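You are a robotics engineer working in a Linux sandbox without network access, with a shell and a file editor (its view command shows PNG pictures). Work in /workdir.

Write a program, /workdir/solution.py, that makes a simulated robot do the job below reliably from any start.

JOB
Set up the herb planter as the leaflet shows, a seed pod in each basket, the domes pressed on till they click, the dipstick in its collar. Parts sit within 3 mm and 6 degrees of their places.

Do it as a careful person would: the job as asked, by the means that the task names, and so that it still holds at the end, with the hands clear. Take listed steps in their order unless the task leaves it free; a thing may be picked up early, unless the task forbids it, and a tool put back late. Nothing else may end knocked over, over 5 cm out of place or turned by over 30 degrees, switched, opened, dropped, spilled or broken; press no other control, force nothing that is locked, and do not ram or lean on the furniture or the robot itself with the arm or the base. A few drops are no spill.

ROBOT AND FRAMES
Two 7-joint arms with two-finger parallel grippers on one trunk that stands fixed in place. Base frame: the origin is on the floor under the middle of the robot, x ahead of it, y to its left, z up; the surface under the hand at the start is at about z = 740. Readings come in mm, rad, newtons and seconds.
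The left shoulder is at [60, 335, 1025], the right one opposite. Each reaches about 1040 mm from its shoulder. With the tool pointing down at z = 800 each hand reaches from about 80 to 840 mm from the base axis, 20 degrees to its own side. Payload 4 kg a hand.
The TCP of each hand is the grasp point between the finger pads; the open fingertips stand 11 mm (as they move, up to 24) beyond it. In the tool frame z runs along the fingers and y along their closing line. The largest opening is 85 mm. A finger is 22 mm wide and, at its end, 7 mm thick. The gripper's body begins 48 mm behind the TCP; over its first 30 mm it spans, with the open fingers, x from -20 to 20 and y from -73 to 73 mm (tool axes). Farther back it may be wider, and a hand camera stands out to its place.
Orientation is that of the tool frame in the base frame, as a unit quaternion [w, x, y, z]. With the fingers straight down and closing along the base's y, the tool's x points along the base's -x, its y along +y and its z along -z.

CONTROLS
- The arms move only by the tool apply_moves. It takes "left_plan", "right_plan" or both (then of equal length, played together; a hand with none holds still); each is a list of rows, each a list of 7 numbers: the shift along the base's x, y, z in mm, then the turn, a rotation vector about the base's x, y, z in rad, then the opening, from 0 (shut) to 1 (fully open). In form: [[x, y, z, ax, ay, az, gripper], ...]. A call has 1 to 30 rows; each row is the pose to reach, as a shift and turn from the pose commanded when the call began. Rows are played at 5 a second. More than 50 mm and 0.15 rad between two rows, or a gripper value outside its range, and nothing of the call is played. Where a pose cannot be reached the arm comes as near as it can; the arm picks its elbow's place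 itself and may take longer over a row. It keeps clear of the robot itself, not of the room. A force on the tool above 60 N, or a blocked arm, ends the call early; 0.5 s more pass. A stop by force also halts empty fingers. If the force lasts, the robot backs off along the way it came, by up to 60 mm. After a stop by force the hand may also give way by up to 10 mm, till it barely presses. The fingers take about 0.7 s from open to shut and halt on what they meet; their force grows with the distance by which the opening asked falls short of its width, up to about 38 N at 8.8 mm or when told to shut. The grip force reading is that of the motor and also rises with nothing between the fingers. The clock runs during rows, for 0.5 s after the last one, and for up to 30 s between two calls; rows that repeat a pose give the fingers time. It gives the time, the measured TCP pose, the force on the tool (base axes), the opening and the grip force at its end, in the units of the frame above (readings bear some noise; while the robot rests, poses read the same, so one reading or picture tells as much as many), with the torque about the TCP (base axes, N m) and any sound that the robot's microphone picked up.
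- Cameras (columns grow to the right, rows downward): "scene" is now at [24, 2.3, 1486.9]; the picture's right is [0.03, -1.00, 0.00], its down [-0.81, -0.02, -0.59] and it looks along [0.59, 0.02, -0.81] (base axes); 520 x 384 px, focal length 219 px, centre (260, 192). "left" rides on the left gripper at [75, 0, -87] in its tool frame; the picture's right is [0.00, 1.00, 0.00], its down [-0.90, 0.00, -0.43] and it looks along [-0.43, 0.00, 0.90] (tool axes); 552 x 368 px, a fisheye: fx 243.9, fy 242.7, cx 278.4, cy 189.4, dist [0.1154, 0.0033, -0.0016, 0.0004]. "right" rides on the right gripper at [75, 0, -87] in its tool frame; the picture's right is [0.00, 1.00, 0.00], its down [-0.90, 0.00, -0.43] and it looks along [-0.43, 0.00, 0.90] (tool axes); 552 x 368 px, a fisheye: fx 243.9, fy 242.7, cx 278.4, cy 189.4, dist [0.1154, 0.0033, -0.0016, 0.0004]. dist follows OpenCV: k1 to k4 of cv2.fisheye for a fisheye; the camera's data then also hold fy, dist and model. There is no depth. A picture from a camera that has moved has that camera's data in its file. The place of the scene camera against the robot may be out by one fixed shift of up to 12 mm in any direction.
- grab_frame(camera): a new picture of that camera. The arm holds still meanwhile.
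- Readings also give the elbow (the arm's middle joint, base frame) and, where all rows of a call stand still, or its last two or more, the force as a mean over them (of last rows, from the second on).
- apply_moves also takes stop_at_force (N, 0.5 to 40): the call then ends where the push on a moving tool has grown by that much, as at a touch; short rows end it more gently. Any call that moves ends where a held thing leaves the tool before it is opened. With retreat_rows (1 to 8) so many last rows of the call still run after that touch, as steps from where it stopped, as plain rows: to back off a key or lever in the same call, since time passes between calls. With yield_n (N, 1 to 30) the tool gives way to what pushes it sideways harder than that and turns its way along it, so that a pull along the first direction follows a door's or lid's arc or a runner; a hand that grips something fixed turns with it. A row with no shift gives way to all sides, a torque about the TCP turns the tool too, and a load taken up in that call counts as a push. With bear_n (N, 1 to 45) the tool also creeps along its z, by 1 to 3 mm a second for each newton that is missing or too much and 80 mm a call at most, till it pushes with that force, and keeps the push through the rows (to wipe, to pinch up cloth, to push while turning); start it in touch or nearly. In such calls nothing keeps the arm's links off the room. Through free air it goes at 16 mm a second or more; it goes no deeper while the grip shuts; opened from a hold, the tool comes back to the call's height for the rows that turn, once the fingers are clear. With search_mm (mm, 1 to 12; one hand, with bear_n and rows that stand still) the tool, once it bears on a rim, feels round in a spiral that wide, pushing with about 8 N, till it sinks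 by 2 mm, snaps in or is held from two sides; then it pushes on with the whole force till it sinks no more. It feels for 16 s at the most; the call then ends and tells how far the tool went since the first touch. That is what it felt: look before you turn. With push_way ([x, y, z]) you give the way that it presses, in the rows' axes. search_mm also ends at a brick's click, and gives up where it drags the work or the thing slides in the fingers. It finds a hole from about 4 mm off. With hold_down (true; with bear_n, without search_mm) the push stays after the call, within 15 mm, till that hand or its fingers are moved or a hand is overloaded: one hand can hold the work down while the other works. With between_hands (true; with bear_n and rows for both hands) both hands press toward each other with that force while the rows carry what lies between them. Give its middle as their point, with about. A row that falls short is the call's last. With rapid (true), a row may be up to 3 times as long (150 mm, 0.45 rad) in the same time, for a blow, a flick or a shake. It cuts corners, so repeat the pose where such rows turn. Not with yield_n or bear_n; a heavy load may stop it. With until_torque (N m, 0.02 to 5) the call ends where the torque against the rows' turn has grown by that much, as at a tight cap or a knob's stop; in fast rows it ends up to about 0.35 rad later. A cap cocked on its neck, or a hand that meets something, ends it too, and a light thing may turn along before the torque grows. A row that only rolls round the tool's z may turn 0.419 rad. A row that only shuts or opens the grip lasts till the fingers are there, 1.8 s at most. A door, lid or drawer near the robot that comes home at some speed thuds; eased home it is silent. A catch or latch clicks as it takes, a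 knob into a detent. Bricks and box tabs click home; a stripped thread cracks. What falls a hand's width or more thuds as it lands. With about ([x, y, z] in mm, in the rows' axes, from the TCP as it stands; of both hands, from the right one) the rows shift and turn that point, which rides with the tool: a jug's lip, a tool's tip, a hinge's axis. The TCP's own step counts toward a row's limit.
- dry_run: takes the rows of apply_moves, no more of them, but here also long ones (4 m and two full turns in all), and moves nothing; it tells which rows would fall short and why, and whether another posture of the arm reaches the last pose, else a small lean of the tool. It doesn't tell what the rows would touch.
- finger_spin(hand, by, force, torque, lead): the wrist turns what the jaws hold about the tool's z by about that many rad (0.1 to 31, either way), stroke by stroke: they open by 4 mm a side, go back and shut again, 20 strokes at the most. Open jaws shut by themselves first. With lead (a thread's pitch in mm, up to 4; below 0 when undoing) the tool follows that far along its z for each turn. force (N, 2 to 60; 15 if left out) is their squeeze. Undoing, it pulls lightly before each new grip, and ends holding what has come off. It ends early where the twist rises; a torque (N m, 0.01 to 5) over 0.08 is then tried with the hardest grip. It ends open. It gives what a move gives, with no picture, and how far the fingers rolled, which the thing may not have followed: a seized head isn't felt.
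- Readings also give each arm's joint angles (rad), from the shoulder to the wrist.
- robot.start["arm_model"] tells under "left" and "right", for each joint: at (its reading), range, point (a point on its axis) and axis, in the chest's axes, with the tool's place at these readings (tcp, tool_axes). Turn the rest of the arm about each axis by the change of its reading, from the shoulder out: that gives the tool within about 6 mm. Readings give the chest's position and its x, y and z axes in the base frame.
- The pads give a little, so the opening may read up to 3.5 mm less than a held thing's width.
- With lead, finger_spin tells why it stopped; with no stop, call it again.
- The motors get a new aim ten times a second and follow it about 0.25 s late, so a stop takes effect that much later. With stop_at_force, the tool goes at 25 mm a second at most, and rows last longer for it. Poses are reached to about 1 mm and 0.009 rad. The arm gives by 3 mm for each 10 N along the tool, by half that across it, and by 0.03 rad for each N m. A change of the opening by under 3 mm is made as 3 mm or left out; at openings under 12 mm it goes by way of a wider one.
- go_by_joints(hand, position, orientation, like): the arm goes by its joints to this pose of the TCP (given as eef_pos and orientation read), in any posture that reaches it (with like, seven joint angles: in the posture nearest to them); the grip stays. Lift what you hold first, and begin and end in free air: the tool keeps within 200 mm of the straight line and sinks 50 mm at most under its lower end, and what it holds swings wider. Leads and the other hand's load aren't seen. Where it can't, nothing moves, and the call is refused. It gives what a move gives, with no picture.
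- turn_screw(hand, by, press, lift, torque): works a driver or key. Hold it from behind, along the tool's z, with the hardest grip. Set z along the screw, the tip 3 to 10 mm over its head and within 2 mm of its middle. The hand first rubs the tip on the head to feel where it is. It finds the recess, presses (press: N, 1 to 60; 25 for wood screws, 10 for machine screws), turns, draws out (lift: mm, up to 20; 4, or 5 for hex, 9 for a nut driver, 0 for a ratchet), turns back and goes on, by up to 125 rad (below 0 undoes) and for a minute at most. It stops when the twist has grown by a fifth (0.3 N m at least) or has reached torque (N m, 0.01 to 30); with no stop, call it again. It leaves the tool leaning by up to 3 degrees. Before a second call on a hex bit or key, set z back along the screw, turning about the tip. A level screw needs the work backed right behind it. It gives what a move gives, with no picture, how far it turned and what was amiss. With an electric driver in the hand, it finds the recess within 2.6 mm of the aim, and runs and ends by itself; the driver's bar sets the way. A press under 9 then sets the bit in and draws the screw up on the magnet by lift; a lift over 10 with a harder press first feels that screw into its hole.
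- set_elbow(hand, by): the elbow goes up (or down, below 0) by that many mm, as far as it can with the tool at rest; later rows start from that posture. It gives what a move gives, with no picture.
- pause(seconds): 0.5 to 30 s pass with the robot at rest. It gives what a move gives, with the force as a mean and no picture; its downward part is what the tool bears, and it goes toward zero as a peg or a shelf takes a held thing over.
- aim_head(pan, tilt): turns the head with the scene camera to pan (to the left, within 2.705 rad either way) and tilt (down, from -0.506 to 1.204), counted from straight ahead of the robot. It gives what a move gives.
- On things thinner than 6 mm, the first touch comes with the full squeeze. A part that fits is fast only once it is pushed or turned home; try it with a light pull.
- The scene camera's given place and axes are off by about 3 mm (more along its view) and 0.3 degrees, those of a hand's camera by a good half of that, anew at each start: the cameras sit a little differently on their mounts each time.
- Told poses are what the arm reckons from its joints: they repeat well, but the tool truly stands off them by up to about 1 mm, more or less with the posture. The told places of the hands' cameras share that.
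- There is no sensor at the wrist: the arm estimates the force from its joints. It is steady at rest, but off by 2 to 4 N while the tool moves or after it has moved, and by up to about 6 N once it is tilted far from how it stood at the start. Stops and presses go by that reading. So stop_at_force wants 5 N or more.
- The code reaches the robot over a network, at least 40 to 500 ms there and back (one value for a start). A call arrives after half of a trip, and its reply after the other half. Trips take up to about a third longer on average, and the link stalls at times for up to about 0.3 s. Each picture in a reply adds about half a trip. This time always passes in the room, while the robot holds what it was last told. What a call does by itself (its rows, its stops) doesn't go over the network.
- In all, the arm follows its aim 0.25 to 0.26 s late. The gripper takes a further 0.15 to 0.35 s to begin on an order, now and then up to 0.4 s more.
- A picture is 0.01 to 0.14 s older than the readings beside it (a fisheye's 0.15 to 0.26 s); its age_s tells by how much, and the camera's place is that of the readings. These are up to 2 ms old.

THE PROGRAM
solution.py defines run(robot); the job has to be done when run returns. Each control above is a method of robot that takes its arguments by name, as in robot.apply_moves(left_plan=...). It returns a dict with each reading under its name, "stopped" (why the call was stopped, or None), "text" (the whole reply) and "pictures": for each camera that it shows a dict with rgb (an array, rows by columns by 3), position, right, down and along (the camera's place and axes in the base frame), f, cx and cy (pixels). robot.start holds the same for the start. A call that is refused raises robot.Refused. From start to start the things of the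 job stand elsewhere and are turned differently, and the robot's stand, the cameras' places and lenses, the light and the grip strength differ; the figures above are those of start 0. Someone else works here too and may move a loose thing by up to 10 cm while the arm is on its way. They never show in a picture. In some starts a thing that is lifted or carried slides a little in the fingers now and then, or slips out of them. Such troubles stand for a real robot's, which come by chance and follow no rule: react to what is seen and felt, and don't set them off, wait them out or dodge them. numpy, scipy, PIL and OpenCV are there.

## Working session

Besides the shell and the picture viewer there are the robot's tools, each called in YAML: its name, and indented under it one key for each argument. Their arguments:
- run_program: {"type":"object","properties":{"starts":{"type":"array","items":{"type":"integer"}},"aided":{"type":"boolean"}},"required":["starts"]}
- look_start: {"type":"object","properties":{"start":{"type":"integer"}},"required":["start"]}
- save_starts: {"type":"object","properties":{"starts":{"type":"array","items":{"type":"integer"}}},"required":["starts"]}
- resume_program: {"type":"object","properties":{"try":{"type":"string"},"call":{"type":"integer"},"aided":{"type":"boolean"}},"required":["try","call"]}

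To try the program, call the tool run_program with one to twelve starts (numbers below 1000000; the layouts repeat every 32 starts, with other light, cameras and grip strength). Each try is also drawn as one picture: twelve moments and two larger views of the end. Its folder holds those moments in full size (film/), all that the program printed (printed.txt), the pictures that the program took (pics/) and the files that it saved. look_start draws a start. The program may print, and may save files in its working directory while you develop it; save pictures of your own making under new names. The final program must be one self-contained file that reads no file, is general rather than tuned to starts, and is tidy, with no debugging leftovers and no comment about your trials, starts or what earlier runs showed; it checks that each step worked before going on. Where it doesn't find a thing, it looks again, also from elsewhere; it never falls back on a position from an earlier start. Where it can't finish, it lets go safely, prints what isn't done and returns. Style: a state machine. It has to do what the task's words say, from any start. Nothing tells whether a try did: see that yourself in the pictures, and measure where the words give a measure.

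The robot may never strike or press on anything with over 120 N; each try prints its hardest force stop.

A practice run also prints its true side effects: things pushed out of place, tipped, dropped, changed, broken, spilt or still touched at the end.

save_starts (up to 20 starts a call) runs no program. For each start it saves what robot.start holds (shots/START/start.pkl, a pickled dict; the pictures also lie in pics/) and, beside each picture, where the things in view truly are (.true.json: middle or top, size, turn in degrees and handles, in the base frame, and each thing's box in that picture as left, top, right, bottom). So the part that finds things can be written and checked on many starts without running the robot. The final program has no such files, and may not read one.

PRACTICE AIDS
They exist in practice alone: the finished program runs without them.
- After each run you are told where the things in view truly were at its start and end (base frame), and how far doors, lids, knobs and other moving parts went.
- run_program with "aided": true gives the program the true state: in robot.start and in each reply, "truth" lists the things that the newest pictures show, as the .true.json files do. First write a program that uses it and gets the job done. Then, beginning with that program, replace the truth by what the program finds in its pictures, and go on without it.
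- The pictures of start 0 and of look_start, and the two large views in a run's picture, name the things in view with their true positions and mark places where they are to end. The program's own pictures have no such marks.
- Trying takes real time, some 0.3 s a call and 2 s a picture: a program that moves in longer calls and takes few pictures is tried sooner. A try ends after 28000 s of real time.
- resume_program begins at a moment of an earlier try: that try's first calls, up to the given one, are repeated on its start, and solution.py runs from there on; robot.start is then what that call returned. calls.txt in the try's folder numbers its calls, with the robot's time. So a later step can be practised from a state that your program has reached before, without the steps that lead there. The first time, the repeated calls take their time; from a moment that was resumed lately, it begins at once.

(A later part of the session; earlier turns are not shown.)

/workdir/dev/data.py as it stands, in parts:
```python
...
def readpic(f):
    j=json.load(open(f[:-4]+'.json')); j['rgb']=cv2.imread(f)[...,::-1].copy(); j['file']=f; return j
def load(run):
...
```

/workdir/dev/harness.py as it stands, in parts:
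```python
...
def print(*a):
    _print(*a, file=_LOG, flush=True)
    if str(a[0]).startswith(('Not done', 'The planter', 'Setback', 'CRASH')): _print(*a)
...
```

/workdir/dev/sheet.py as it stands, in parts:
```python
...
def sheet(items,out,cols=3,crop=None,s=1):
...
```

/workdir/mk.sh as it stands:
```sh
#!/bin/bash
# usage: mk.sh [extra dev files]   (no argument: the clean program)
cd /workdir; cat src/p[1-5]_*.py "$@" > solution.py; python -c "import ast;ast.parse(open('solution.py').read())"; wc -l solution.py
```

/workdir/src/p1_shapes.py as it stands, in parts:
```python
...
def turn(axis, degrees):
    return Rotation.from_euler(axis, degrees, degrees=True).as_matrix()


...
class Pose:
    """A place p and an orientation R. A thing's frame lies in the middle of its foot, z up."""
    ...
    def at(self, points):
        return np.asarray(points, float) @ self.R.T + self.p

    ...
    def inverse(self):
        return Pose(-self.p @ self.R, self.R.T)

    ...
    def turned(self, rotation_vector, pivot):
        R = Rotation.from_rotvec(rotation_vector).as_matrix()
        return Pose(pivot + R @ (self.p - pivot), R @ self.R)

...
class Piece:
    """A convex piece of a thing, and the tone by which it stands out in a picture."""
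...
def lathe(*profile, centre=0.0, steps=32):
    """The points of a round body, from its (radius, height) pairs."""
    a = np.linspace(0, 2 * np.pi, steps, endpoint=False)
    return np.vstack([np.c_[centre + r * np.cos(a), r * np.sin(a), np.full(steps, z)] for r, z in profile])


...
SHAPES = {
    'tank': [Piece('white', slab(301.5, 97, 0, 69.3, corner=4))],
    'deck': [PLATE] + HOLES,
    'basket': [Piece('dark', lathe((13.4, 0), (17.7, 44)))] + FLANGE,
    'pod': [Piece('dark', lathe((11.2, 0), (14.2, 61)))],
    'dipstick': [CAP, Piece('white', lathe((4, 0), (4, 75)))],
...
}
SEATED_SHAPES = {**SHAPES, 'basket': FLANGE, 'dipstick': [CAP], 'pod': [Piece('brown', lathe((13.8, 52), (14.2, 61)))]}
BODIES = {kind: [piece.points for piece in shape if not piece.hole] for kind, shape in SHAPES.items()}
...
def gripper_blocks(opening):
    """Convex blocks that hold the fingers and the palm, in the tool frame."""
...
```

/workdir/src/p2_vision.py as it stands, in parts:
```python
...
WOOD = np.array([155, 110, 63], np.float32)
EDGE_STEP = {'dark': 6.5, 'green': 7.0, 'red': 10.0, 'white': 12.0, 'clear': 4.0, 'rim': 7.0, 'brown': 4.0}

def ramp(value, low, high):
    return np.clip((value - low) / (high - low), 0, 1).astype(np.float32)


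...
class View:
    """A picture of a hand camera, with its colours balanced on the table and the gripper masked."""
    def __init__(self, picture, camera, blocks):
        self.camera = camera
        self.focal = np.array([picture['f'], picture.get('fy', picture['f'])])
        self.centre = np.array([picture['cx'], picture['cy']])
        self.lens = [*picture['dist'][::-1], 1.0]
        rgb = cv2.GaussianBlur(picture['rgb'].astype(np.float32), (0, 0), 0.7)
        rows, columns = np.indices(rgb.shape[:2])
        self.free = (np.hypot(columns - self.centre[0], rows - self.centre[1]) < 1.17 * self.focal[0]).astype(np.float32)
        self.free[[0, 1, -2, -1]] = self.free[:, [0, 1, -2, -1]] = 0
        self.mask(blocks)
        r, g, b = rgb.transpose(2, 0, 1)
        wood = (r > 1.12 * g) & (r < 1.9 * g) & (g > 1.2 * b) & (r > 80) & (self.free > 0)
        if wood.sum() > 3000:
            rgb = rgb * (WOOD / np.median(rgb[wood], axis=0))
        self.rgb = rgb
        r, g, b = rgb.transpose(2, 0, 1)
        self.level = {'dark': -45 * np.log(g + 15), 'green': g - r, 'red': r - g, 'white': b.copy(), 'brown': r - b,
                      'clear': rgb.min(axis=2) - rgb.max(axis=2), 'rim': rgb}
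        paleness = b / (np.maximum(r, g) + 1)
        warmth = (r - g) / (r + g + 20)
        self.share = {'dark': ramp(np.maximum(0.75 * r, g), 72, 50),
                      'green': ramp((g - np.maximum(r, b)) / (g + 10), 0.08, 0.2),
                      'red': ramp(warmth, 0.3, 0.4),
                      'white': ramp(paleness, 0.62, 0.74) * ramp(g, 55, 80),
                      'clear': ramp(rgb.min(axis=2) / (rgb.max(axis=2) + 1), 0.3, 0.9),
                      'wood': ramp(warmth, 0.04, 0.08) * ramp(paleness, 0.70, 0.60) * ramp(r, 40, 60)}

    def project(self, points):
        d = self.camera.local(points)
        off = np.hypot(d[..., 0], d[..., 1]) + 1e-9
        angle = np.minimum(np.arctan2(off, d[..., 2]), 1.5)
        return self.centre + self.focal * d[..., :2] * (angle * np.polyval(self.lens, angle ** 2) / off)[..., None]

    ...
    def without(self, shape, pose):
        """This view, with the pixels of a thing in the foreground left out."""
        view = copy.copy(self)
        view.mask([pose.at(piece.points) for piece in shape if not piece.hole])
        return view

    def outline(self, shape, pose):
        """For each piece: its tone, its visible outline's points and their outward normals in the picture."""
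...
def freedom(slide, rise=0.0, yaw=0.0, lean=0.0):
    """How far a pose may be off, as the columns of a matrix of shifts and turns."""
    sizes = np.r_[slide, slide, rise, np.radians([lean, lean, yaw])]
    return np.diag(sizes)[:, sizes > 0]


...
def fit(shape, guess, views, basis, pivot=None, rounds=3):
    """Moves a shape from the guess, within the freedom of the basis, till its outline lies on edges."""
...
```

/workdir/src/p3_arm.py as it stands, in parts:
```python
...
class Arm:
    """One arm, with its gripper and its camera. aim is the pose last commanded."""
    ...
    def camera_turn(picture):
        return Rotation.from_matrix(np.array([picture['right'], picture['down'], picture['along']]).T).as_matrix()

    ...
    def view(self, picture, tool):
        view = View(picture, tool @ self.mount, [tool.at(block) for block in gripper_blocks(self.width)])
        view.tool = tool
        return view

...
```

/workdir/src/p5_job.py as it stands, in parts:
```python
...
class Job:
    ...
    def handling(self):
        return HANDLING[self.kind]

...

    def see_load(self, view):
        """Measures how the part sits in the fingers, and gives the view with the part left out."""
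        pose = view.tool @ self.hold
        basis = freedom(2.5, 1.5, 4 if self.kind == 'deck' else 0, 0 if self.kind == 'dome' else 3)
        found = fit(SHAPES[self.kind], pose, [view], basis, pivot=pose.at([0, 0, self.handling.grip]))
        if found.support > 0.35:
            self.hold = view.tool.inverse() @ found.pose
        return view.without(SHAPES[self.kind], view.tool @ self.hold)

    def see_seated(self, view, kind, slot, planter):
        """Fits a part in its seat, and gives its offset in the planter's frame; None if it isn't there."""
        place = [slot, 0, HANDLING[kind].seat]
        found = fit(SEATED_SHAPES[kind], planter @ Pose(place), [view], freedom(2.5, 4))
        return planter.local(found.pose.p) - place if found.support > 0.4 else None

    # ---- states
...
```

```bash
cd /workdir && cat dev/data.py dev/sheet.py dev/vis.py; ls runs/009_start1/pics | head -100 | tr '\n' ' '; python3 -c "
import pickle
m=pickle.load(open('runs/009_start1/meta.pkl','rb'))
for i,x in enumerate(m[:70]): print(i,x['n'],x['tag'],x['hand'],x['kind'],x['holding'])
" | tail -32
```

```text
import pickle,json,glob,numpy as np,cv2,os
def readpic(f):
    j=json.load(open(f[:-4]+'.json')); j['rgb']=cv2.imread(f)[...,::-1].copy(); j['file']=f; return j
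def load(run):
    M=pickle.load(open(run+'/meta.pkl','rb'))
    fs=sorted(f for f in glob.glob(run+'/pics/*.png') if 'scene' not in f)
    js=[json.load(open(f[:-4]+'.json')) for f in fs]
    k=0; out=[]
    for m in M:
        while k<len(fs) and np.abs(np.array(js[k]['position'])-m['pos']).max()>.2: k+=1
        if k==len(fs): break
        m['file']=fs[k]; k+=1; out.append(m)
    return out
RUNS=sorted(glob.glob('/workdir/runs/008_*'))
from data import *
import sys
def sheet(items,out,cols=3,crop=None,s=1):
    ims=[]
    for m in items:
        im=cv2.imread(m['file']) if isinstance(m,dict) else m
        if crop: im=im[crop[1]:crop[3],crop[0]:crop[2]]
        if s!=1: im=cv2.resize(im,None,fx=s,fy=s,interpolation=cv2.INTER_CUBIC)
        im=im.copy()
        if isinstance(m,dict): cv2.putText(im,m['tag']+' '+m['file'].split('start')[1].replace('/pics/',':')[:-4],(4,14),0,.45,(0,255,255))
        ims.append(im)
    while len(ims)%cols: ims.append(ims[0]*0)
    cv2.imwrite(out,np.vstack([np.hstack(ims[i:i+cols]) for i in range(0,len(ims),cols)]))
import glob,time
for f in sorted(glob.glob('/workdir/src/p[12]_*.py')): exec(open(f).read())
from data import *; from sheet import sheet
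np.set_printoptions(suppress=True,precision=1,linewidth=200)
def q2R(q): return Rotation.from_quat([q[1],q[2],q[3],q[0]]).as_matrix()
EYES={}
def eye(run,hand,cal=True):
    if (run,hand) not in EYES:
        st=pickle.load(open('/workdir/shots/%d/start.pkl'%(int(run.split('start')[1])),'rb')) if os.path.exists('/workdir/shots/%s'%run.split('start')[1]) else pickle.load(open('/workdir/shots/3/start.pkl','rb'))
        e=Eye(st['pictures'][hand],Pose(st[hand+'_eef_pos'],q2R(st[hand+'_orientation'])))
        e.told=e.mount=Pose([75.2,0,-87.5],e.told.R)
        S=[m for m in load(run) if m['tag']=='survey' and m['hand']==hand]
        if cal: e.f=e.calibrate([readpic(m['file']) for m in S],np.mean([m['w'] for m in S]))
        EYES[run,hand]=e
    return EYES[run,hand]
def mkview(m):
    e=eye(m['file'].split('/pics')[0],m['hand']); p=readpic(m['file'])
    v=e.view(p,m['w']); v.m=m; v.tool=e.tool(p); return v
KIND={'planter tank':'tank','planter deck':'deck','net basket':'basket','peat seed pod':'pod','water dipstick':'dipstick','seedling dome':'dome','dipstick holder':'holder'}
def truths(m,kind):
    return [(Pose([*t['centre'][:2],t['foot_top_z'][0]],turn('z',t['yaw'])),t) for t in m['all'] if KIND.get(t['name'])==kind]
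def draw(v,items,s=3,box=None):
    im=cv2.imread(v.m['file']); im=cv2.resize(im,None,fx=s,fy=s,interpolation=cv2.INTER_CUBIC)
    for shape,pose,col in items:
        for tone,P,N in v.outline(shape,pose):
            for q in v.project(P): cv2.circle(im,tuple(np.round((q+.5)*s-.5).astype(int)),1,col,-1)
    if box is not None: im=im[box[1]*s:box[3]*s,box[0]*s:box[2]*s]
    return im
000_left.json 000_left.png 000_right.json 000_right.png 000_scene.json 000_scene.png 007_left.json 007_left.png 011_left.json 011_left.png 014_left.json 014_left.png 018_left.json 018_left.png 023_right.json 023_right.png 027_right.json 027_right.png 030_right.json 030_right.png 034_right.json 034_right.png 041_left.json 041_left.png 044_left.json 044_left.png 049_left.json 049_left.png 057_left.json 057_left.png 061_left.json 061_left.png 069_left.json 069_left.png 074_left.json 074_left.png 078_left.json 078_left.png 082_left.json 082_left.png 088_left.json 088_left.png 093_left.json 093_left.png 100_left.json 100_left.png 105_left.json 105_left.png 108_left.json 108_left.png 113_left.json 113_left.png 119_left.json 119_left.png 123_left.json 123_left.png 130_left.json 130_left.png 135_left.json 135_left.png 138_left.json 138_left.png 142_left.json 142_left.png 148_left.json 148_left.png 153_left.json 153_left.png 160_left.json 160_left.png 166_right.json 166_right.png 171_right.json 171_right.png 175_right.json 175_right.png 179_right.json 179_right.png 185_right.json 185_right.png 189_right.json 189_right.png 192_right.json 192_right.png 199_right.json 199_right.png 203_right.json 203_right.png 206_right.json 206_right.png 211_right.json 211_right.png 216_right.json 216_right.png 220_right.json 220_right.png 224_right.json 224_right.png 231_right.json 231_right.png 38 164 insert right basket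 True
39 170 release right basket False
40 174 approach right pod False
41 177 take right pod False
42 181 take right pod False
43 186 carry right pod True
44 190 insert right pod True
45 193 insert right pod True
46 200 release right pod False
47 204 approach right pod False
48 207 take right pod False
49 211 take right pod False
50 216 carry right pod True
51 220 insert right pod True
52 223 insert right pod True
53 226 insert right pod True
54 231 insert right pod True
55 234 insert right pod True
56 239 insert right pod True
57 242 insert right pod True
58 245 insert right pod True
59 250 insert right pod True
60 254 insert right pod True
61 258 insert right pod True
62 264 carry right pod True
63 268 insert right pod True
64 272 insert right pod True
65 276 insert right pod True
66 280 insert right pod True
67 284 insert right pod True
68 288 insert right pod True
69 294 carry right pod True
```

```bash
cd /workdir && cat > dev/vis.py <<'EOF'
import glob,time,sys
for f in sorted(glob.glob('/workdir/src/p[1-4]_*.py')): exec(open(f).read())
from data import *; from sheet import sheet
np.set_printoptions(suppress=True,precision=1,linewidth=200)
def mkview(m):
    p=readpic(m['file']); mount=Pose(*m['mount'])
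    tool=Pose(m['tcp'],Arm.camera_turn(p)@mount.R.T)
    v=View(p,tool@mount,[tool.at(b) for b in gripper_blocks(m['w'])]); v.tool=tool; v.m=m; return v
KIND={'planter tank':'tank','planter deck':'deck','net basket':'basket','peat seed pod':'pod','water dipstick':'dipstick','seedling dome':'dome','dipstick holder':'holder'}
def truths(m,kind):
    return [(Pose([*t['centre'][:2],t['foot_top_z'][0]],turn('z',t['yaw'])),t) for t in (m['all'] or []) if KIND.get(t['name'])==kind]
def draw(v,items,s=3,box=None):
    im=cv2.imread(v.m['file']); im=cv2.resize(im,None,fx=s,fy=s,interpolation=cv2.INTER_CUBIC)
    for shape,pose,col in items:
        for tone,P,N in v.outline(shape,pose):
            for q in v.project(P): cv2.circle(im,tuple(np.round((q+.5)*s-.5).astype(int)),1,col,-1)
    if box is not None: im=im[box[1]*s:box[3]*s,box[0]*s:box[2]*s]
    return im
EOF
cd dev && python3 -c "
from vis import *
M=load('/workdir/runs/009_start1')
ims=[]
for i in (49,50,51,52,53,46):
    m=M[i]; v=mkview(m)
    ims.append(draw(v,[(SHAPES['pod'],v.tool@Pose(*M[50]['hold']),(0,255,255))] if m['holding'] else [],s=2,box=(130,60,430,368)))
sheet(ims,'/workdir/pics/a.png',3)
"
```

```text
(no output)
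```

View /workdir/pics/a.png

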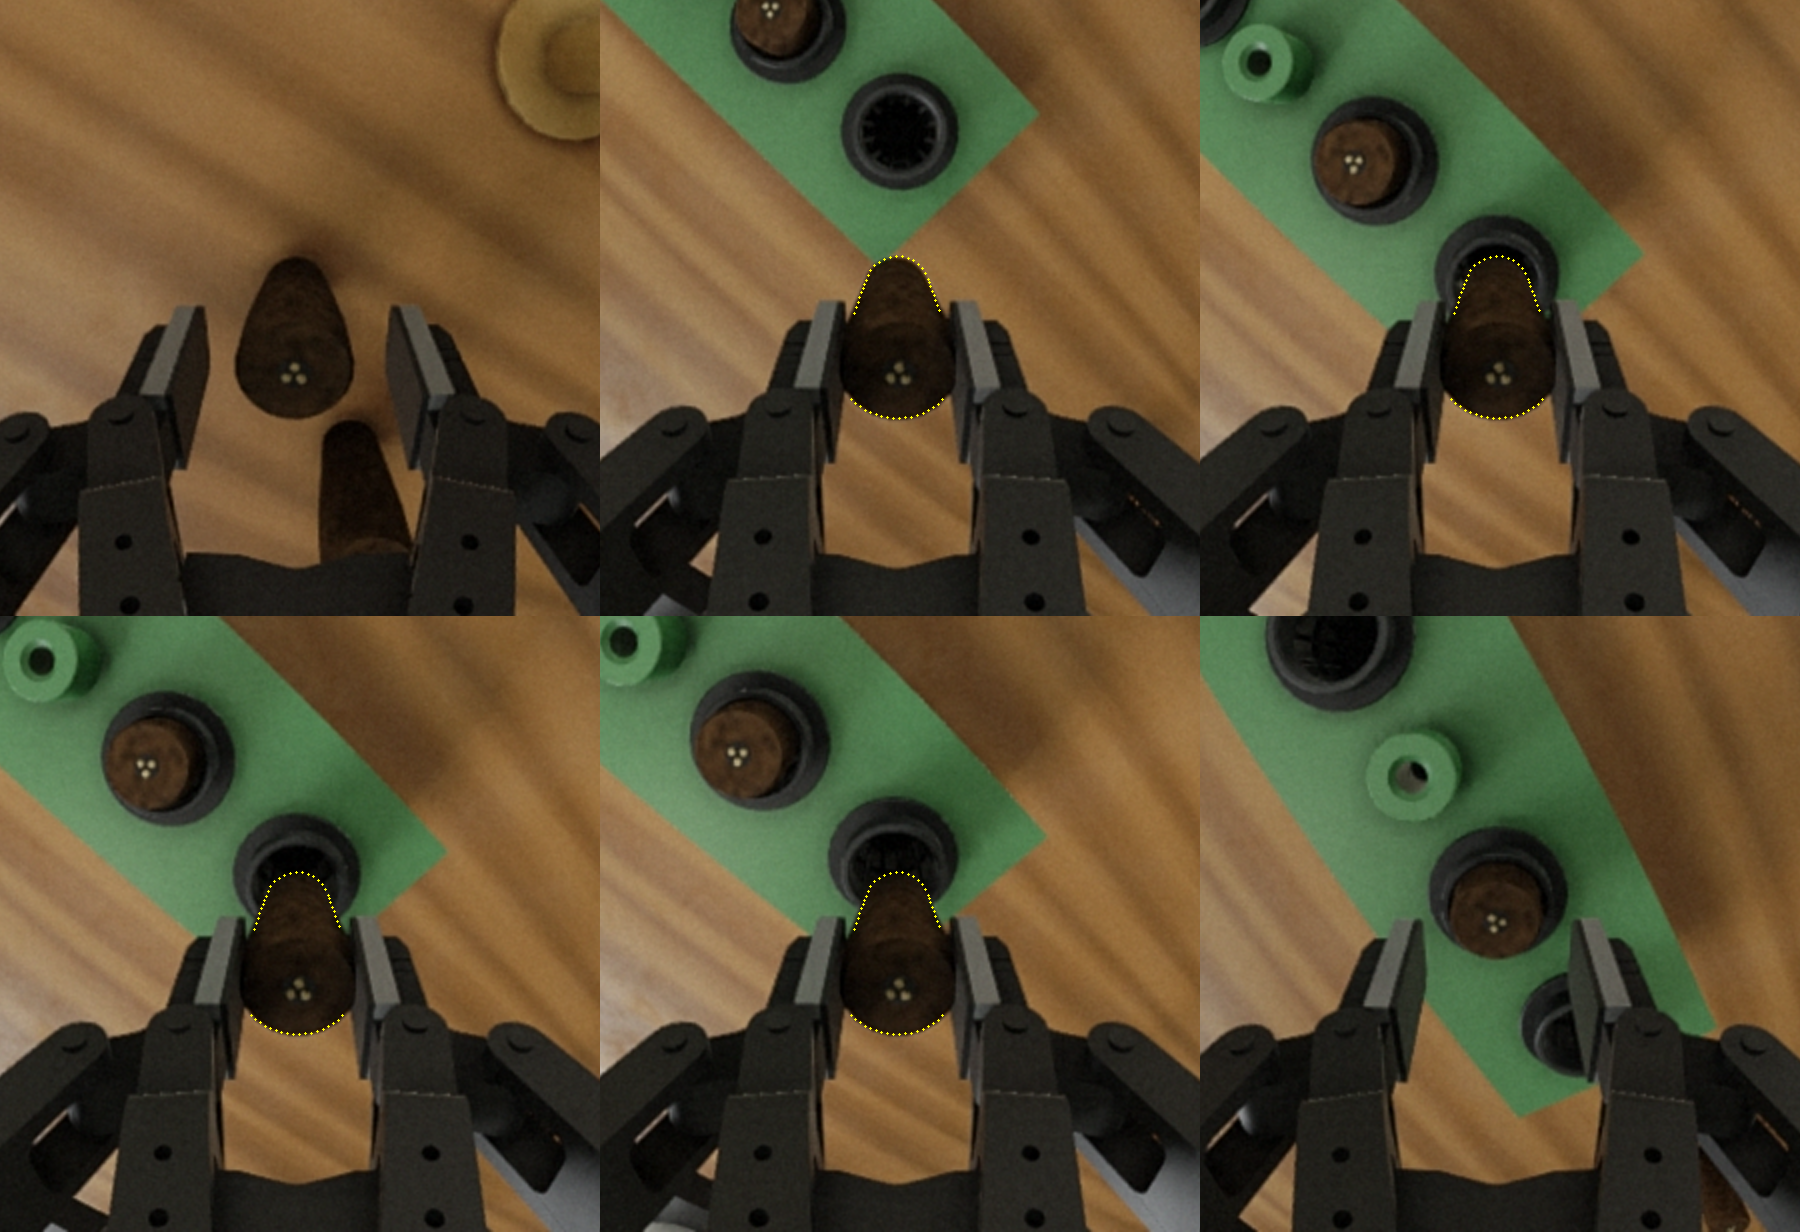

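```bash
cd /workdir && python3 - <<'EOF'
import re
p='src/p2_vision.py'; s=open(p).read()
s=s.replace("""'white': b.copy(), 'brown': r - b,
                      'clear'""","""'white': b.copy(),
                      'peat': 45 * np.maximum(np.log(140 / (g + 15)), 0) * ramp(np.log((r + 10) / (b + 10)), 0.05, 0.55),
                      'clear'""").replace("'brown': 4.0","'peat': 6.0")
open(p,'w').write(s)
p='src/p1_shapes.py'; s=open(p).read()
s=s.replace("'pod': [Piece('dark', lathe((11.2, 0)","'pod': [Piece('peat', lathe((11.2, 0)").replace("Piece('brown'","Piece('peat'")
open(p,'w').write(s)
EOF
cd dev && cat > u1.py <<'EOF'
from vis import *
ims=[]
for run in ('009_start1','009_start11'):
  M=load('/workdir/runs/'+run); ref=None
  for i,m in enumerate(M[:72]):
    if m['kind']=='pod' and m['holding']:
        v=mkview(m)
        if m['tag']=='carry' and not M[i-1]['holding']: ref=Pose(*m['hold'])
        pose=v.tool@ref
        f=fit(SHAPES['pod'],pose,[v],freedom(2.5,1.5,0,3),pivot=pose.at([0,0,53]))
        t=min(truths(m,'pod'),key=lambda t:np.linalg.norm(t[0].p-pose.p))[1]
        h=v.tool.inverse()@f.pose
        print(i,m['tag'],'%.2f'%f.support,f.points,'foot in tool',h.p,'mid',f.pose.at([0,0,32])-t['centre'],'lean %.1f'%f.pose.lean,t['tilt'])
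        if i in (44,51,53,55): 
            ims.append(draw(v,[(SHAPES['pod'],f.pose,(0,255,255))],s=2,box=(170,130,390,300)))
            ims.append(cv2.resize(cv2.cvtColor(np.clip(v.level['peat']*4,0,255).astype(np.uint8),cv2.COLOR_GRAY2BGR)[130:300,170:390],None,fx=2,fy=2))
sheet(ims,'/workdir/pics/a.png',4)
EOF
python3 u1.py
```

```text
43 carry 0.93 46 foot in tool [-9.6  0.3 64.8] mid [ 0.4 -0.2  0.8] lean 1.3 0
44 insert 0.90 47 foot in tool [-7.7 -0.6 65.5] mid [0.3 0.5 0.5] lean 1.9 1
45 insert 0.92 47 foot in tool [-7.8 -0.1 65.6] mid [0.8 1.3 0.3] lean 4.4 5
50 carry 0.94 45 foot in tool [-9.5 -0.5 64.8] mid [-0.1  0.   0.5] lean 1.3 1
51 insert 0.92 47 foot in tool [-7.3 -0.2 65.1] mid [0.3 0.7 0.2] lean 2.3 1
52 insert 0.91 47 foot in tool [-7.8 -0.4 65.2] mid [-0.   0.  -0.2] lean 4.0 5
53 insert 0.92 46 foot in tool [-8.2 -0.4 65.4] mid [0.3 0.2 0. ] lean 9.8 11
54 insert 0.92 43 foot in tool [-12.6  -0.9  64.7] mid [-0.3 -0.2  0.2] lean 21.1 21
55 insert 0.92 43 foot in tool [-13.   -0.7  64.2] mid [ 0.   0.2 -0. ] lean 27.5 27
56 insert 0.94 39 foot in tool [-15.7  -0.3  63.3] mid [0.4 0.  0.2] lean 32.7 32
57 insert 0.94 39 foot in tool [-15.7  -0.2  63.2] mid [-0.1 -0.1  0.3] lean 36.6 35
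58 insert 0.92 40 foot in tool [-15.3  -0.4  63.3] mid [0.4 0.1 0.3] lean 41.1 40
59 insert 0.21 44 foot in tool [-12.9  -1.5  65.2] mid [ 1.7  2.1 -6.7] lean 40.2 74
60 insert 0.20 46 foot in tool [-11.4   0.5  65.1] mid [ 3.6  1.  -7.9] lean 39.1 79
61 insert 0.33 47 foot in tool [-10.4  -2.3  65.2] mid [ 2.7  2.8 -9.3] lean 37.9 85
62 carry 0.25 47 foot in tool [-8.6 -0.5 65.5] mid [  3.7   2.2 -11.9] lean 36.0 92
63 insert 0.24 47 foot in tool [-8.4  0.2 65.1] mid [  4.5   2.1 -11.4] lean 36.0 92
64 insert 0.26 46 foot in tool [-7.9  0.2 65.8] mid [  4.9   2.  -16.2] lean 37.7 106
65 insert 0.23 46 foot in tool [-8.2  1.4 65.6] mid [  5.4   1.  -17.3] lean 38.0 111
66 insert 0.24 46 foot in tool [-8.5  0.6 65.8] mid [  5.2   0.5 -17.8] lean 38.2 112
67 insert 0.21 47 foot in tool [-8.5  0.7 65.5] mid [  5.    0.1 -17.3] lean 36.5 113
68 insert 0.21 46 foot in tool [-8.6  0.  65.7] mid [  4.8   0.4 -18.4] lean 37.8 113
69 carry 0.20 47 foot in tool [-8.6  1.5 65.5] mid [  5.4   0.3 -17.5] lean 37.2 113
70 insert 0.22 47 foot in tool [-8.7 -0.6 65.7] mid [  4.    0.5 -17.9] lean 37.5 113
71 insert 0.24 47 foot in tool [-8.9  0.5 65.7] mid [  4.4   0.1 -18. ] lean 37.9 114
42 carry 0.96 45 foot in tool [-10.7   0.   64.7] mid [-0.3 -0.1  0.4] lean 1.1 0
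43 insert 0.91 48 foot in tool [-8.4  0.2 65.1] mid [-0.5 -0.8  0.2] lean 2.5 1
44 insert 0.93 47 foot in tool [-9.1  0.4 65. ] mid [-0.3 -0.7  0.3] lean 3.4 4
45 insert 0.91 47 foot in tool [-10.2  -0.1  65.5] mid [-0.   0.6  0.2] lean 9.9 10
46 insert 0.90 46 foot in tool [-11.7   0.1  65.2] mid [-0.7  0.1 -0.1] lean 16.0 16
47 insert 0.92 46 foot in tool [-11.9  -0.1  65.2] mid [-0.4  0.4 -0.3] lean 21.9 21
48 insert 0.91 46 foot in tool [-11.7   0.1  65.2] mid [-0.2  0.2  0. ] lean 20.3 20
49 insert 0.97 43 foot in tool [-14.1  -0.4  64.3] mid [-0.8  0.1  0.5] lean 29.8 29
50 insert 0.97 43 foot in tool [-13.9  -0.1  64.6] mid [0.1 0.1 0.6] lean 27.3 27
51 insert 0.97 43 foot in tool [-14.2  -0.5  64.4] mid [-0.1  0.6  0.7] lean 31.6 30
52 insert 0.95 41 foot in tool [-17.   -0.7  63.6] mid [-0.7  0.3  0.3] lean 33.1 32
53 insert 0.95 41 foot in tool [-17.   -0.6  63.7] mid [-0.1  0.4  0.9] lean 31.7 31
54 insert 0.30 45 foot in tool [-12.3   0.6  65.3] mid [ 2.3 -6.9 -6.2] lean 27.1 65
55 insert 0.26 46 foot in tool [-10.9  -2.   65.9] mid [ 6.6 -6.5 -8.2] lean 24.3 76
56 insert 0.27 46 foot in tool [-10.9  -2.5  65.8] mid [ 6.5 -6.7 -9.2] lean 28.5 78
57 carry 0.29 45 foot in tool [-11.1  -3.3  65.8] mid [ 7.4 -5.9 -7.8] lean 28.0 79
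58 insert 0.25 45 foot in tool [-10.5  -1.8  65.7] mid [ 5.9 -7.4 -8.6] lean 28.7 78
59 insert 0.25 44 foot in tool [-10.5  -1.8  65.6] mid [ 6.1 -6.6 -8.6] lean 31.1 80
60 insert 0.25 45 foot in tool [-10.1  -0.5  65.7] mid [ 5.9 -7.5 -9.3] lean 30.3 80
61 insert 0.24 45 foot in tool [-10.2  -1.3  65.5] mid [ 6.4 -7.2 -9.5] lean 30.7 81
62 insert 0.23 45 foot in tool [-10.   -1.8  65.7] mid [  6.8  -6.4 -10.1] lean 30.3 85
63 insert 0.22 48 foot in tool [-9.5 -1.2 65.1] mid [  6.3  -7.2 -10.2] lean 30.1 85
64 insert 0.23 46 foot in tool [-9.5 -0.6 65.1] mid [ 6.2 -6.5 -9.8] lean 29.9 86
65 carry 0.23 45 foot in tool [-10.1  -2.   66. ] mid [  7.4  -7.4 -10.8] lean 31.0 86
66 insert 0.23 45 foot in tool [-10.   -1.5  65.9] mid [  7.3  -7.6 -10.5] lean 30.7 86
67 insert 0.23 45 foot in tool [-10.1  -2.   66. ] mid [  7.4  -7.  -10.6] lean 31.0 86
68 insert 0.23 45 foot in tool [-10.   -1.7  65.8] mid [  7.7  -6.6 -10.7] lean 30.0 86
69 insert 0.22 45 foot in tool [-10.1  -1.3  66. ] mid [  6.9  -7.3 -11.5] lean 30.5 86
70 insert 0.23 46 foot in tool [-9.8 -0.8 65.5] mid [  6.4  -7.5 -11.1] lean 30.6 86
71 insert 0.22 46 foot in tool [-9.4 -0.8 65. ] mid [  5.4  -6.9 -10.3] lean 29.5 86
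```

View /workdir/pics/a.png

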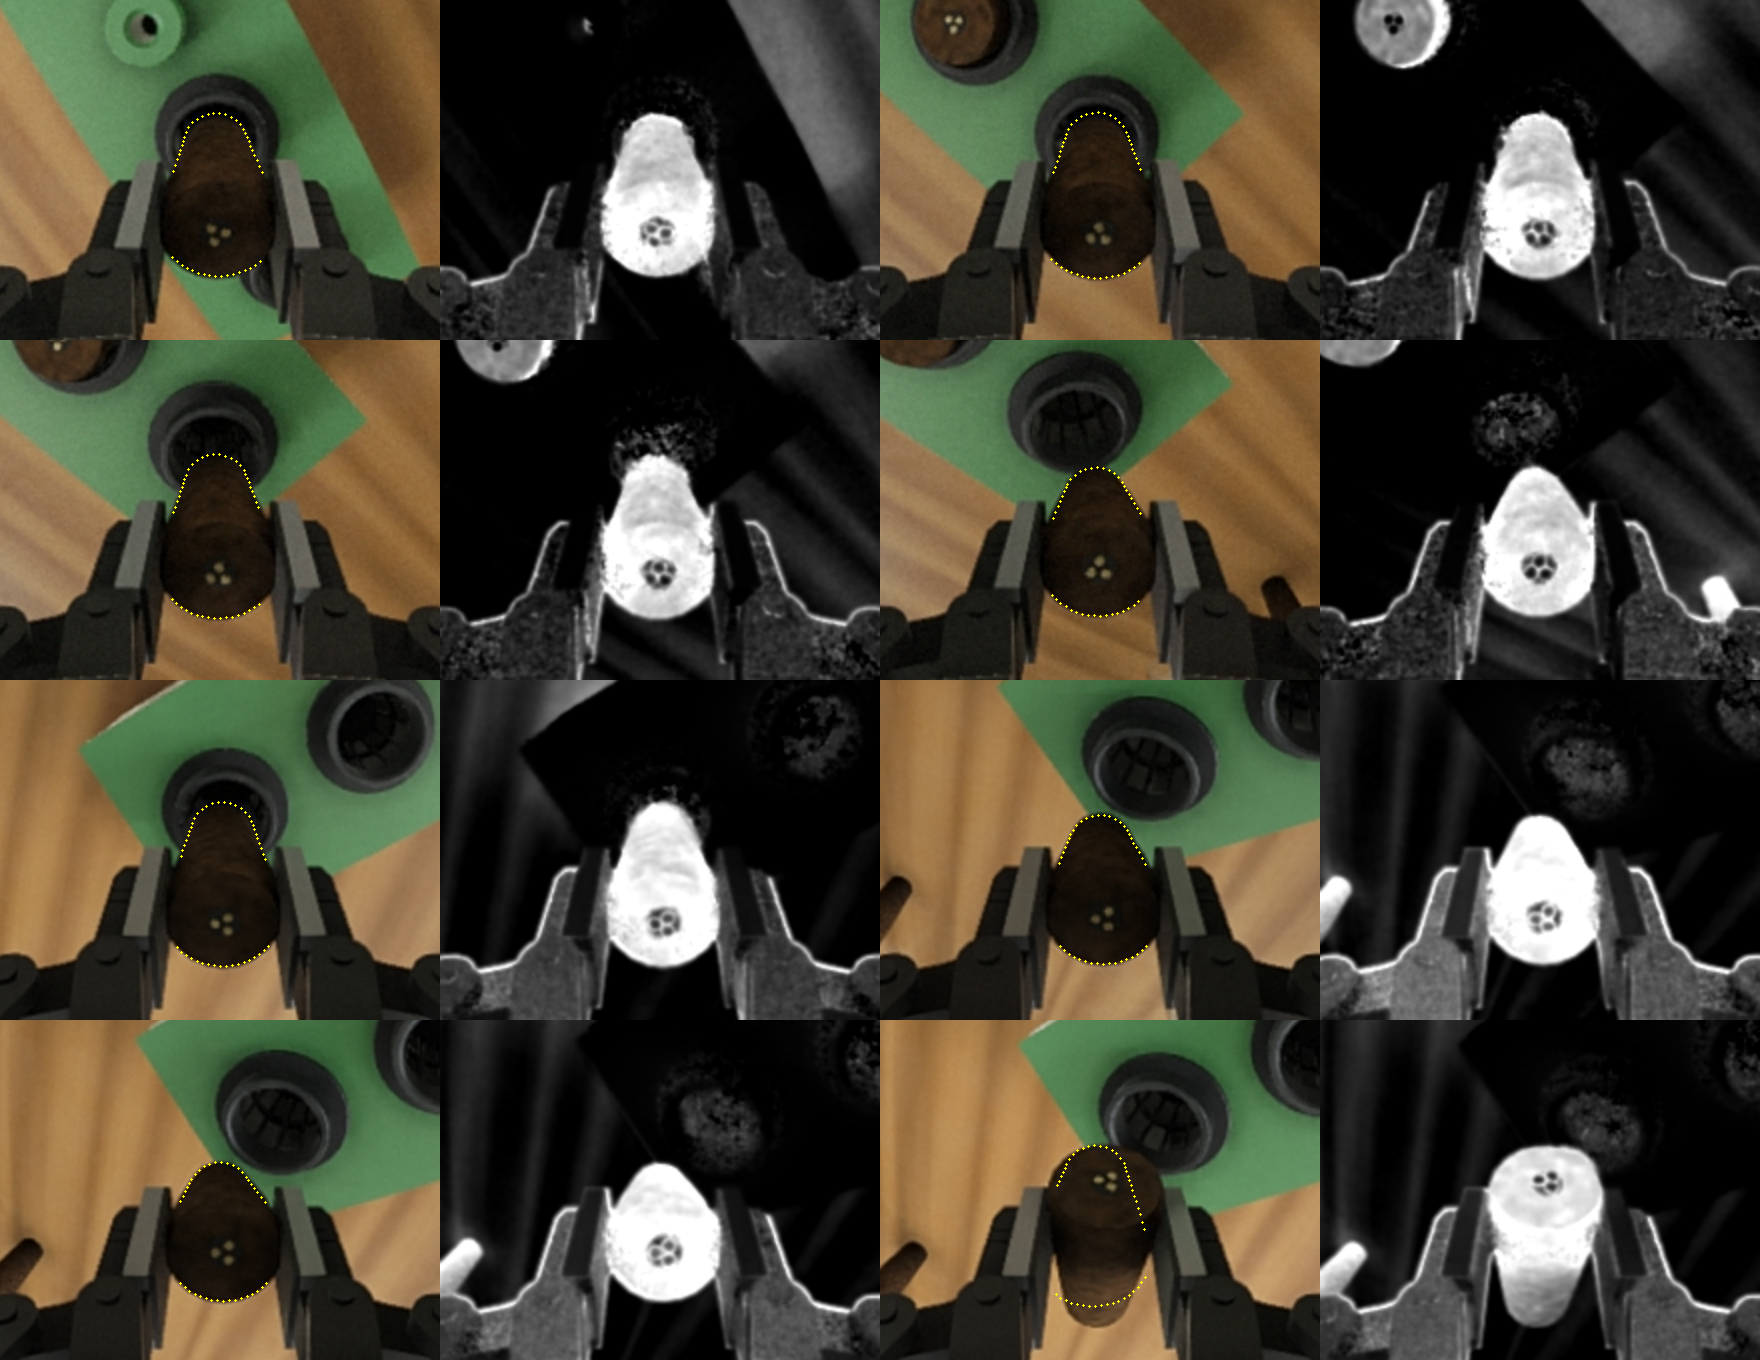

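```bash
cd /workdir && python3 - <<'EOF'
p='src/p5_job.py'; s=open(p).read()
old=s[s.index("    def see_load(self, view):"):s.index("    def see_seated(")]
new='''    def see_load(self, view):
        """Measures how the part sits in the fingers, and gives the view with the part left out."""
        shape, pose = SHAPES[self.kind], view.tool @ self.hold
        pivot = pose.at([0, 0, self.handling.grip])
        basis = freedom(2.5, 1.5, 4 if self.kind == 'deck' else 0, 0 if self.kind == 'dome' else 3)
        found = fit(shape, pose, [view], basis, pivot)
        if found.support < 0.55 and self.kind != 'dome':
            swung = (pose.turned(np.radians(swing) * view.tool.R[:, 1], pivot) for swing in range(-120, 121, 10))
            found = max((fit(shape, guess, [view], basis, pivot) for guess in swung),
                        key=lambda result: result.support * min(result.points, found.points))
        if found.support > 0.4:
            self.hold = view.tool.inverse() @ found.pose
        return view.without(shape, view.tool @ self.hold)

'''
s=s.replace(old,new); open(p,'w').write(s)
EOF
./mk.sh dev/harness.py
```

```text
1372 solution.py
```

run_program:
  starts: [1,11,12,4,7,14]
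  aided: true

```text
start 1: the program ran to its end; ended at 522 s after 459 calls; force stops 0; side effects: none; picture: runs/010_start1/film.png
truly, at the start (base frame, mm): planter tank middle [604.0, -57.0, 775.0], turned -93.0 degrees; planter deck middle [747.0, -64.0, 758.0], turned -91.0 degrees; net basket middle [480.0, 104.0, 767.0], turned 95.0 degrees; peat seed pod middle [880.0, 268.0, 772.0], turned -153.0 degrees; net basket middle [495.0, 219.0, 767.0], turned 43.0 degrees; peat seed pod middle [515.0, -81.0, 772.0], turned -169.0 degrees; net basket middle [637.0, -553.0, 767.0], turned -82.0 degrees; peat seed pod middle [550.0, -441.0, 772.0], turned 175.0 degrees; net basket middle [430.0, -88.0, 767.0], turned 128.0 degrees; peat seed pod middle [596.0, -389.0, 772.0], turned 145.0 degrees; water dipstick middle [714.0, -430.0, 790.0], turned -99.0 degrees; seedling dome middle [643.0, 160.0, 758.0], turned -118.0 degrees; seedling dome middle [724.0, 168.0, 758.0], turned -94.0 degrees; seedling dome middle [811.0, -365.0, 758.0], turned 171.0 degrees; seedling dome middle [416.0, -460.0, 758.0], turned 144.0 degrees
truly, at the end (base frame, mm): planter tank middle [604.0, -57.0, 775.0], turned -93.0 degrees; planter deck middle [605.0, -56.0, 819.0], turned -93.0 degrees; net basket middle [611.0, 58.0, 800.0], turned 89.0 degrees; peat seed pod middle [611.0, 59.0, 809.0], turned 161.0 degrees; net basket middle [602.0, -106.0, 800.0], turned 24.0 degrees; peat seed pod middle [602.0, -107.0, 809.0], turned -131.0 degrees; net basket middle [600.0, -170.0, 800.0], turned -43.0 degrees; peat seed pod middle [607.0, -7.0, 809.0], turned -144.0 degrees; net basket middle [607.0, -6.0, 800.0], turned 140.0 degrees; peat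 seed pod middle [599.0, -170.0, 809.0], turned 161.0 degrees; water dipstick middle [605.0, -56.0, 807.0], turned -58.0 degrees; seedling dome middle [611.0, 58.0, 837.0], turned -121.0 degrees; seedling dome middle [607.0, -6.0, 837.0], turned -101.0 degrees; seedling dome middle [600.0, -170.0, 837.0], turned -160.0 degrees; seedling dome middle [602.0, -106.0, 837.0], turned -174.0 degrees; dipstick holder middle [714.0, -430.0, 765.0], turned -99.0 degrees
The planter is set up. {113.5, 50.0, -50.0, -113.5}

start 11: the program ran to its end; ended at 713 s after 465 calls; force stops 0; side effects: none; picture: runs/010_start11/film.png
truly, at the start (base frame, mm): planter tank middle [457.0, -123.0, 775.0], turned 45.0 degrees; planter deck middle [693.0, -38.0, 758.0], turned -87.0 degrees; net basket middle [684.0, 318.0, 767.0], turned 27.0 degrees; peat seed pod middle [701.0, 205.0, 772.0], turned 3.0 degrees; net basket middle [420.0, 77.0, 767.0], turned 173.0 degrees; peat seed pod middle [607.0, 159.0, 772.0], turned 44.0 degrees; net basket middle [578.0, -316.0, 767.0], turned -158.0 degrees; peat seed pod middle [843.0, -480.0, 772.0], turned 167.0 degrees; net basket middle [699.0, -486.0, 767.0], turned -79.0 degrees; peat seed pod middle [759.0, -265.0, 772.0], turned 105.0 degrees; water dipstick middle [621.0, -405.0, 790.0], turned -71.0 degrees; seedling dome middle [438.0, 203.0, 758.0], turned -120.0 degrees; seedling dome middle [878.0, 191.0, 758.0], turned -116.0 degrees; seedling dome middle [444.0, -444.0, 758.0], turned -36.0 degrees; seedling dome middle [872.0, -402.0, 758.0], turned 105.0 degrees; dipstick holder middle [621.0, -405.0, 765.0], turned -71.0 degrees
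truly, at the end (base frame, mm): planter tank middle [457.0, -123.0, 775.0], turned 45.0 degrees; planter deck middle [457.0, -122.0, 819.0], turned -135.0 degrees; net basket middle [376.0, -202.0, 800.0], turned -33.0 degrees; peat seed pod middle [493.0, -86.0, 809.0], turned -44.0 degrees; net basket middle [538.0, -41.0, 800.0], turned 157.0 degrees; peat seed pod middle [538.0, -40.0, 809.0], turned 13.0 degrees; net basket middle [421.0, -157.0, 800.0], turned -124.0 degrees; peat seed pod middle [376.0, -201.0, 809.0], turned -103.0 degrees; net basket middle [492.0, -87.0, 800.0], turned -34.0 degrees; peat seed pod middle [422.0, -156.0, 809.0], turned 124.0 degrees; water dipstick middle [458.0, -122.0, 807.0], turned -40.0 degrees; seedling dome middle [538.0, -41.0, 837.0], turned -141.0 degrees; seedling dome middle [492.0, -87.0, 837.0], turned 124.0 degrees; seedling dome middle [376.0, -202.0, 837.0], turned -39.0 degrees; seedling dome middle [421.0, -157.0, 837.0], turned 165.0 degrees; dipstick holder middle [621.0, -405.0, 765.0], turned -71.0 degrees
The planter is set up. {113.5, 50.0, -50.0, -113.5}

start 12: the program ran to its end; ended at 649 s after 464 calls; force stops 0; side effects: none; picture: runs/010_start12/film.png
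truly, at the start (base frame, mm): planter tank middle [639.0, 48.0, 775.0], turned -93.0 degrees; planter deck middle [771.0, 63.0, 758.0], turned -89.0 degrees; net basket middle [551.0, 375.0, 767.0], turned 48.0 degrees; peat seed pod middle [780.0, 352.0, 772.0], turned 56.0 degrees; net basket middle [636.0, 411.0, 767.0], turned -13.0 degrees; peat seed pod middle [703.0, 252.0, 772.0], turned -148.0 degrees; net basket middle [826.0, -372.0, 767.0], turned 174.0 degrees; peat seed pod middle [492.0, -38.0, 772.0], turned 176.0 degrees; net basket middle [643.0, -193.0, 767.0], turned 103.0 degrees; peat seed pod middle [744.0, -179.0, 772.0], turned -106.0 degrees; water dipstick middle [683.0, -373.0, 790.0], turned -80.0 degrees; seedling dome middle [512.0, 32.0, 758.0], turned -17.0 degrees; seedling dome middle [529.0, 160.0, 758.0], turned -4.0 degrees; seedling dome middle [786.0, -248.0, 758.0], turned 42.0 degrees; seedling dome middle [567.0, -343.0, 758.0], turned 170.0 degrees; dipstick holder middle [683.0, -373.0, 765.0], turned -80.0 degrees
truly, at the end (base frame, mm): planter tank middle [640.0, 48.0, 775.0], turned -93.0 degrees; planter deck middle [641.0, 47.0, 819.0], turned -93.0 degrees; net basket middle [647.0, 162.0, 800.0], turned 28.0 degrees; peat seed pod middle [643.0, 96.0, 809.0], turned 26.0 degrees; net basket middle [644.0, 96.0, 800.0], turned -64.0 degrees; peat seed pod middle [648.0, 162.0, 809.0], turned -165.0 degrees; net basket middle [638.0, -3.0, 800.0], turned -125.0 degrees; peat seed pod middle [635.0, -67.0, 809.0], turned 174.0 degrees; net basket middle [634.0, -67.0, 800.0], turned 119.0 degrees; peat seed pod middle [638.0, -3.0, 809.0], turned -78.0 degrees; water dipstick middle [641.0, 47.0, 807.0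], turned -69.0 degrees; seedling dome middle [638.0, -3.0, 837.0], turned -36.0 degrees; seedling dome middle [647.0, 162.0, 837.0], turned 8.0 degrees; seedling dome middle [634.0, -67.0, 837.0], turned 68.0 degrees; seedling dome middle [644.0, 96.0, 837.0], turned -163.0 degrees; dipstick holder middle [683.0, -373.0, 765.0], turned -80.0 degrees
The planter is set up. {113.5, 50.0, -50.0, -113.5}

start 4: the program ran to its end; ended at 522 s after 453 calls; force stops 0; side effects: none; picture: runs/010_start4/film.png
truly, at the start (base frame, mm): planter tank middle [644.0, -63.0, 775.0], turned -91.0 degrees; planter deck middle [790.0, -12.0, 758.0], turned -88.0 degrees; net basket middle [501.0, 333.0, 767.0], turned 86.0 degrees; peat seed pod middle [616.0, 277.0, 772.0], turned 49.0 degrees; net basket middle [645.0, 176.0, 767.0], turned -176.0 degrees; peat seed pod middle [759.0, 208.0, 772.0], turned -178.0 degrees; net basket middle [522.0, 12.0, 767.0], turned 112.0 degrees; peat seed pod middle [811.0, -319.0, 772.0], turned 129.0 degrees; net basket middle [661.0, -308.0, 767.0], turned -104.0 degrees; peat seed pod middle [734.0, -252.0, 772.0], turned 123.0 degrees; water dipstick middle [661.0, -444.0, 790.0], turned -123.0 degrees; seedling dome middle [765.0, 266.0, 758.0], turned -160.0 degrees; seedling dome middle [695.0, 392.0, 758.0], turned -37.0 degrees; seedling dome middle [452.0, -207.0, 758.0], turned 117.0 degrees; seedling dome middle [535.0, -331.0, 758.0], turned -37.0 degrees; dipstick holder middle [661.0, -445.0, 765.0], turned -123.0 degrees
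truly, at the end (base frame, mm): planter tank middle [645.0, -63.0, 775.0], turned -91.0 degrees; planter deck middle [645.0, -62.0, 819.0], turned -91.0 degrees; net basket middle [645.0, -12.0, 800.0], turned 53.0 degrees; peat seed pod middle [646.0, 53.0, 809.0], turned 20.0 degrees; net basket middle [647.0, 53.0, 800.0], turned 168.0 degrees; peat seed pod middle [644.0, -11.0, 809.0], turned 165.0 degrees; net basket middle [644.0, -112.0, 800.0], turned 111.0 degrees; peat seed pod middle [643.0, -112.0, 809.0], turned 176.0 degrees; net basket middle [642.0, -176.0, 800.0], turned -91.0 degrees; peat seed pod middle [642.0, -178.0, 809.0], turned 126.0 degrees; water dipstick middle [645.0, -62.0, 807.0], turned -78.0 degrees; seedling dome middle [647.0, 53.0, 837.0], turned -175.0 degrees; seedling dome middle [645.0, -12.0, 837.0], turned -97.0 degrees; seedling dome middle [644.0, -112.0, 837.0], turned 133.0 degrees; seedling dome middle [642.0, -176.0, 837.0], turned -37.0 degrees; dipstick holder middle [661.0, -445.0, 765.0], turned -123.0 degrees
The planter is set up. {113.5, 50.0, -50.0, -113.5}

start 7: the program ran to its end; ended at 511 s after 441 calls; force stops 0; side effects: none; picture: runs/010_start7/film.png
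truly, at the start (base frame, mm): planter tank middle [513.0, 75.0, 775.0], turned -2.0 degrees; planter deck middle [789.0, 84.0, 758.0], turned -94.0 degrees; net basket middle [740.0, 477.0, 767.0], turned 111.0 degrees; peat seed pod middle [612.0, 207.0, 772.0], turned -86.0 degrees; net basket middle [684.0, 213.0, 767.0], turned -25.0 degrees; peat seed pod middle [511.0, 239.0, 772.0], turned -72.0 degrees; net basket middle [533.0, -65.0, 767.0], turned -26.0 degrees; peat seed pod middle [675.0, -360.0, 772.0], turned -78.0 degrees; net basket middle [670.0, -97.0, 767.0], turned -64.0 degrees; peat seed pod middle [878.0, -198.0, 772.0], turned -133.0 degrees; water dipstick middle [711.0, -273.0, 790.0], turned -88.0 degrees; seedling dome middle [764.0, 282.0, 758.0], turned 92.0 degrees; seedling dome middle [655.0, 446.0, 758.0], turned 175.0 degrees; seedling dome middle [784.0, -172.0, 758.0], turned 54.0 degrees; seedling dome middle [611.0, -196.0, 758.0], turned 34.0 degrees
truly, at the end (base frame, mm): planter tank middle [514.0, 75.0, 775.0], turned -2.0 degrees; planter deck middle [515.0, 75.0, 819.0], turned 178.0 degrees; net basket middle [464.0, 76.0, 800.0], turned 79.0 degrees; peat seed pod middle [627.0, 71.0, 809.0], turned -107.0 degrees; net basket middle [628.0, 70.0, 800.0], turned -42.0 degrees; peat seed pod middle [563.0, 72.0, 809.0], turned -74.0 degrees; net basket middle [401.0, 79.0, 800.0], turned -14.0 degrees; peat seed pod middle [401.0, 79.0, 809.0], turned -32.0 degrees; net basket middle [564.0, 73.0, 800.0], turned -82.0 degrees; peat seed pod middle [465.0, 76.0, 809.0], turned -89.0 degrees; water dipstick middle [514.0, 75.0, 807.0], turned -44.0 degrees; seedling dome middle [401.0, 79.0, 837.0], turned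 46.0 degrees; seedling dome middle [552.0, 292.0, 758.0], turned -152.0 degrees; seedling dome middle [628.0, 70.0, 837.0], turned 111.0 degrees; seedling dome middle [564.0, 73.0, 837.0], turned -13.0 degrees; dipstick holder middle [711.0, -273.0, 765.0], turned -88.0 degrees
Setback: the part slipped out of the fingers
Not done: 1 x dome {113.5, 50.0, -113.5}

start 14: the program ran to its end; ended at 500 s after 450 calls; force stops 0; side effects: none; picture: runs/010_start14/film.png
truly, at the start (base frame, mm): planter tank middle [593.0, 48.0, 775.0], turned -89.0 degrees; planter deck middle [729.0, 42.0, 758.0], turned -85.0 degrees; net basket middle [392.0, 363.0, 767.0], turned -66.0 degrees; peat seed pod middle [570.0, 246.0, 772.0], turned -111.0 degrees; net basket middle [420.0, 257.0, 767.0], turned 163.0 degrees; peat seed pod middle [498.0, 142.0, 772.0], turned 5.0 degrees; net basket middle [665.0, -253.0, 767.0], turned 96.0 degrees; peat seed pod middle [492.0, 71.0, 772.0], turned -79.0 degrees; net basket middle [870.0, -196.0, 767.0], turned -70.0 degrees; peat seed pod middle [518.0, -279.0, 772.0], turned -145.0 degrees; water dipstick middle [715.0, -373.0, 790.0], turned -93.0 degrees; seedling dome middle [691.0, 273.0, 758.0], turned -66.0 degrees; seedling dome middle [586.0, 315.0, 758.0], turned -178.0 degrees; seedling dome middle [585.0, -385.0, 758.0], turned 174.0 degrees; seedling dome middle [484.0, -180.0, 758.0], turned -176.0 degrees
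truly, at the end (base frame, mm): planter tank middle [594.0, 48.0, 775.0], turned -89.0 degrees; planter deck middle [594.0, 48.0, 819.0], turned -89.0 degrees; net basket middle [594.0, 98.0, 800.0], turned -94.0 degrees; peat seed pod middle [592.0, 163.0, 809.0], turned -108.0 degrees; net basket middle [592.0, 162.0, 800.0], turned 167.0 degrees; peat seed pod middle [594.0, -2.0, 809.0], turned -14.0 degrees; net basket middle [597.0, -66.0, 800.0], turned 111.0 degrees; peat seed pod middle [593.0, 97.0, 809.0], turned -77.0 degrees; net basket middle [594.0, -2.0, 800.0], turned -23.0 degrees; peat seed pod middle [597.0, -66.0, 809.0], turned -110.0 degrees; water dipstick middle [594.0, 48.0, 807.0], turned -61.0 degrees; seedling dome middle [592.0, 162.0, 837.0], turned -80.0 degrees; seedling dome middle [594.0, 98.0, 837.0], turned 138.0 degrees; seedling dome middle [594.0, -2.0, 837.0], turned -140.0 degrees; seedling dome middle [597.0, -66.0, 837.0], turned -176.0 degrees; dipstick holder middle [715.0, -373.0, 765.0], turned -93.0 degrees
The planter is set up. {113.5, 50.0, -50.0, -113.5}
```

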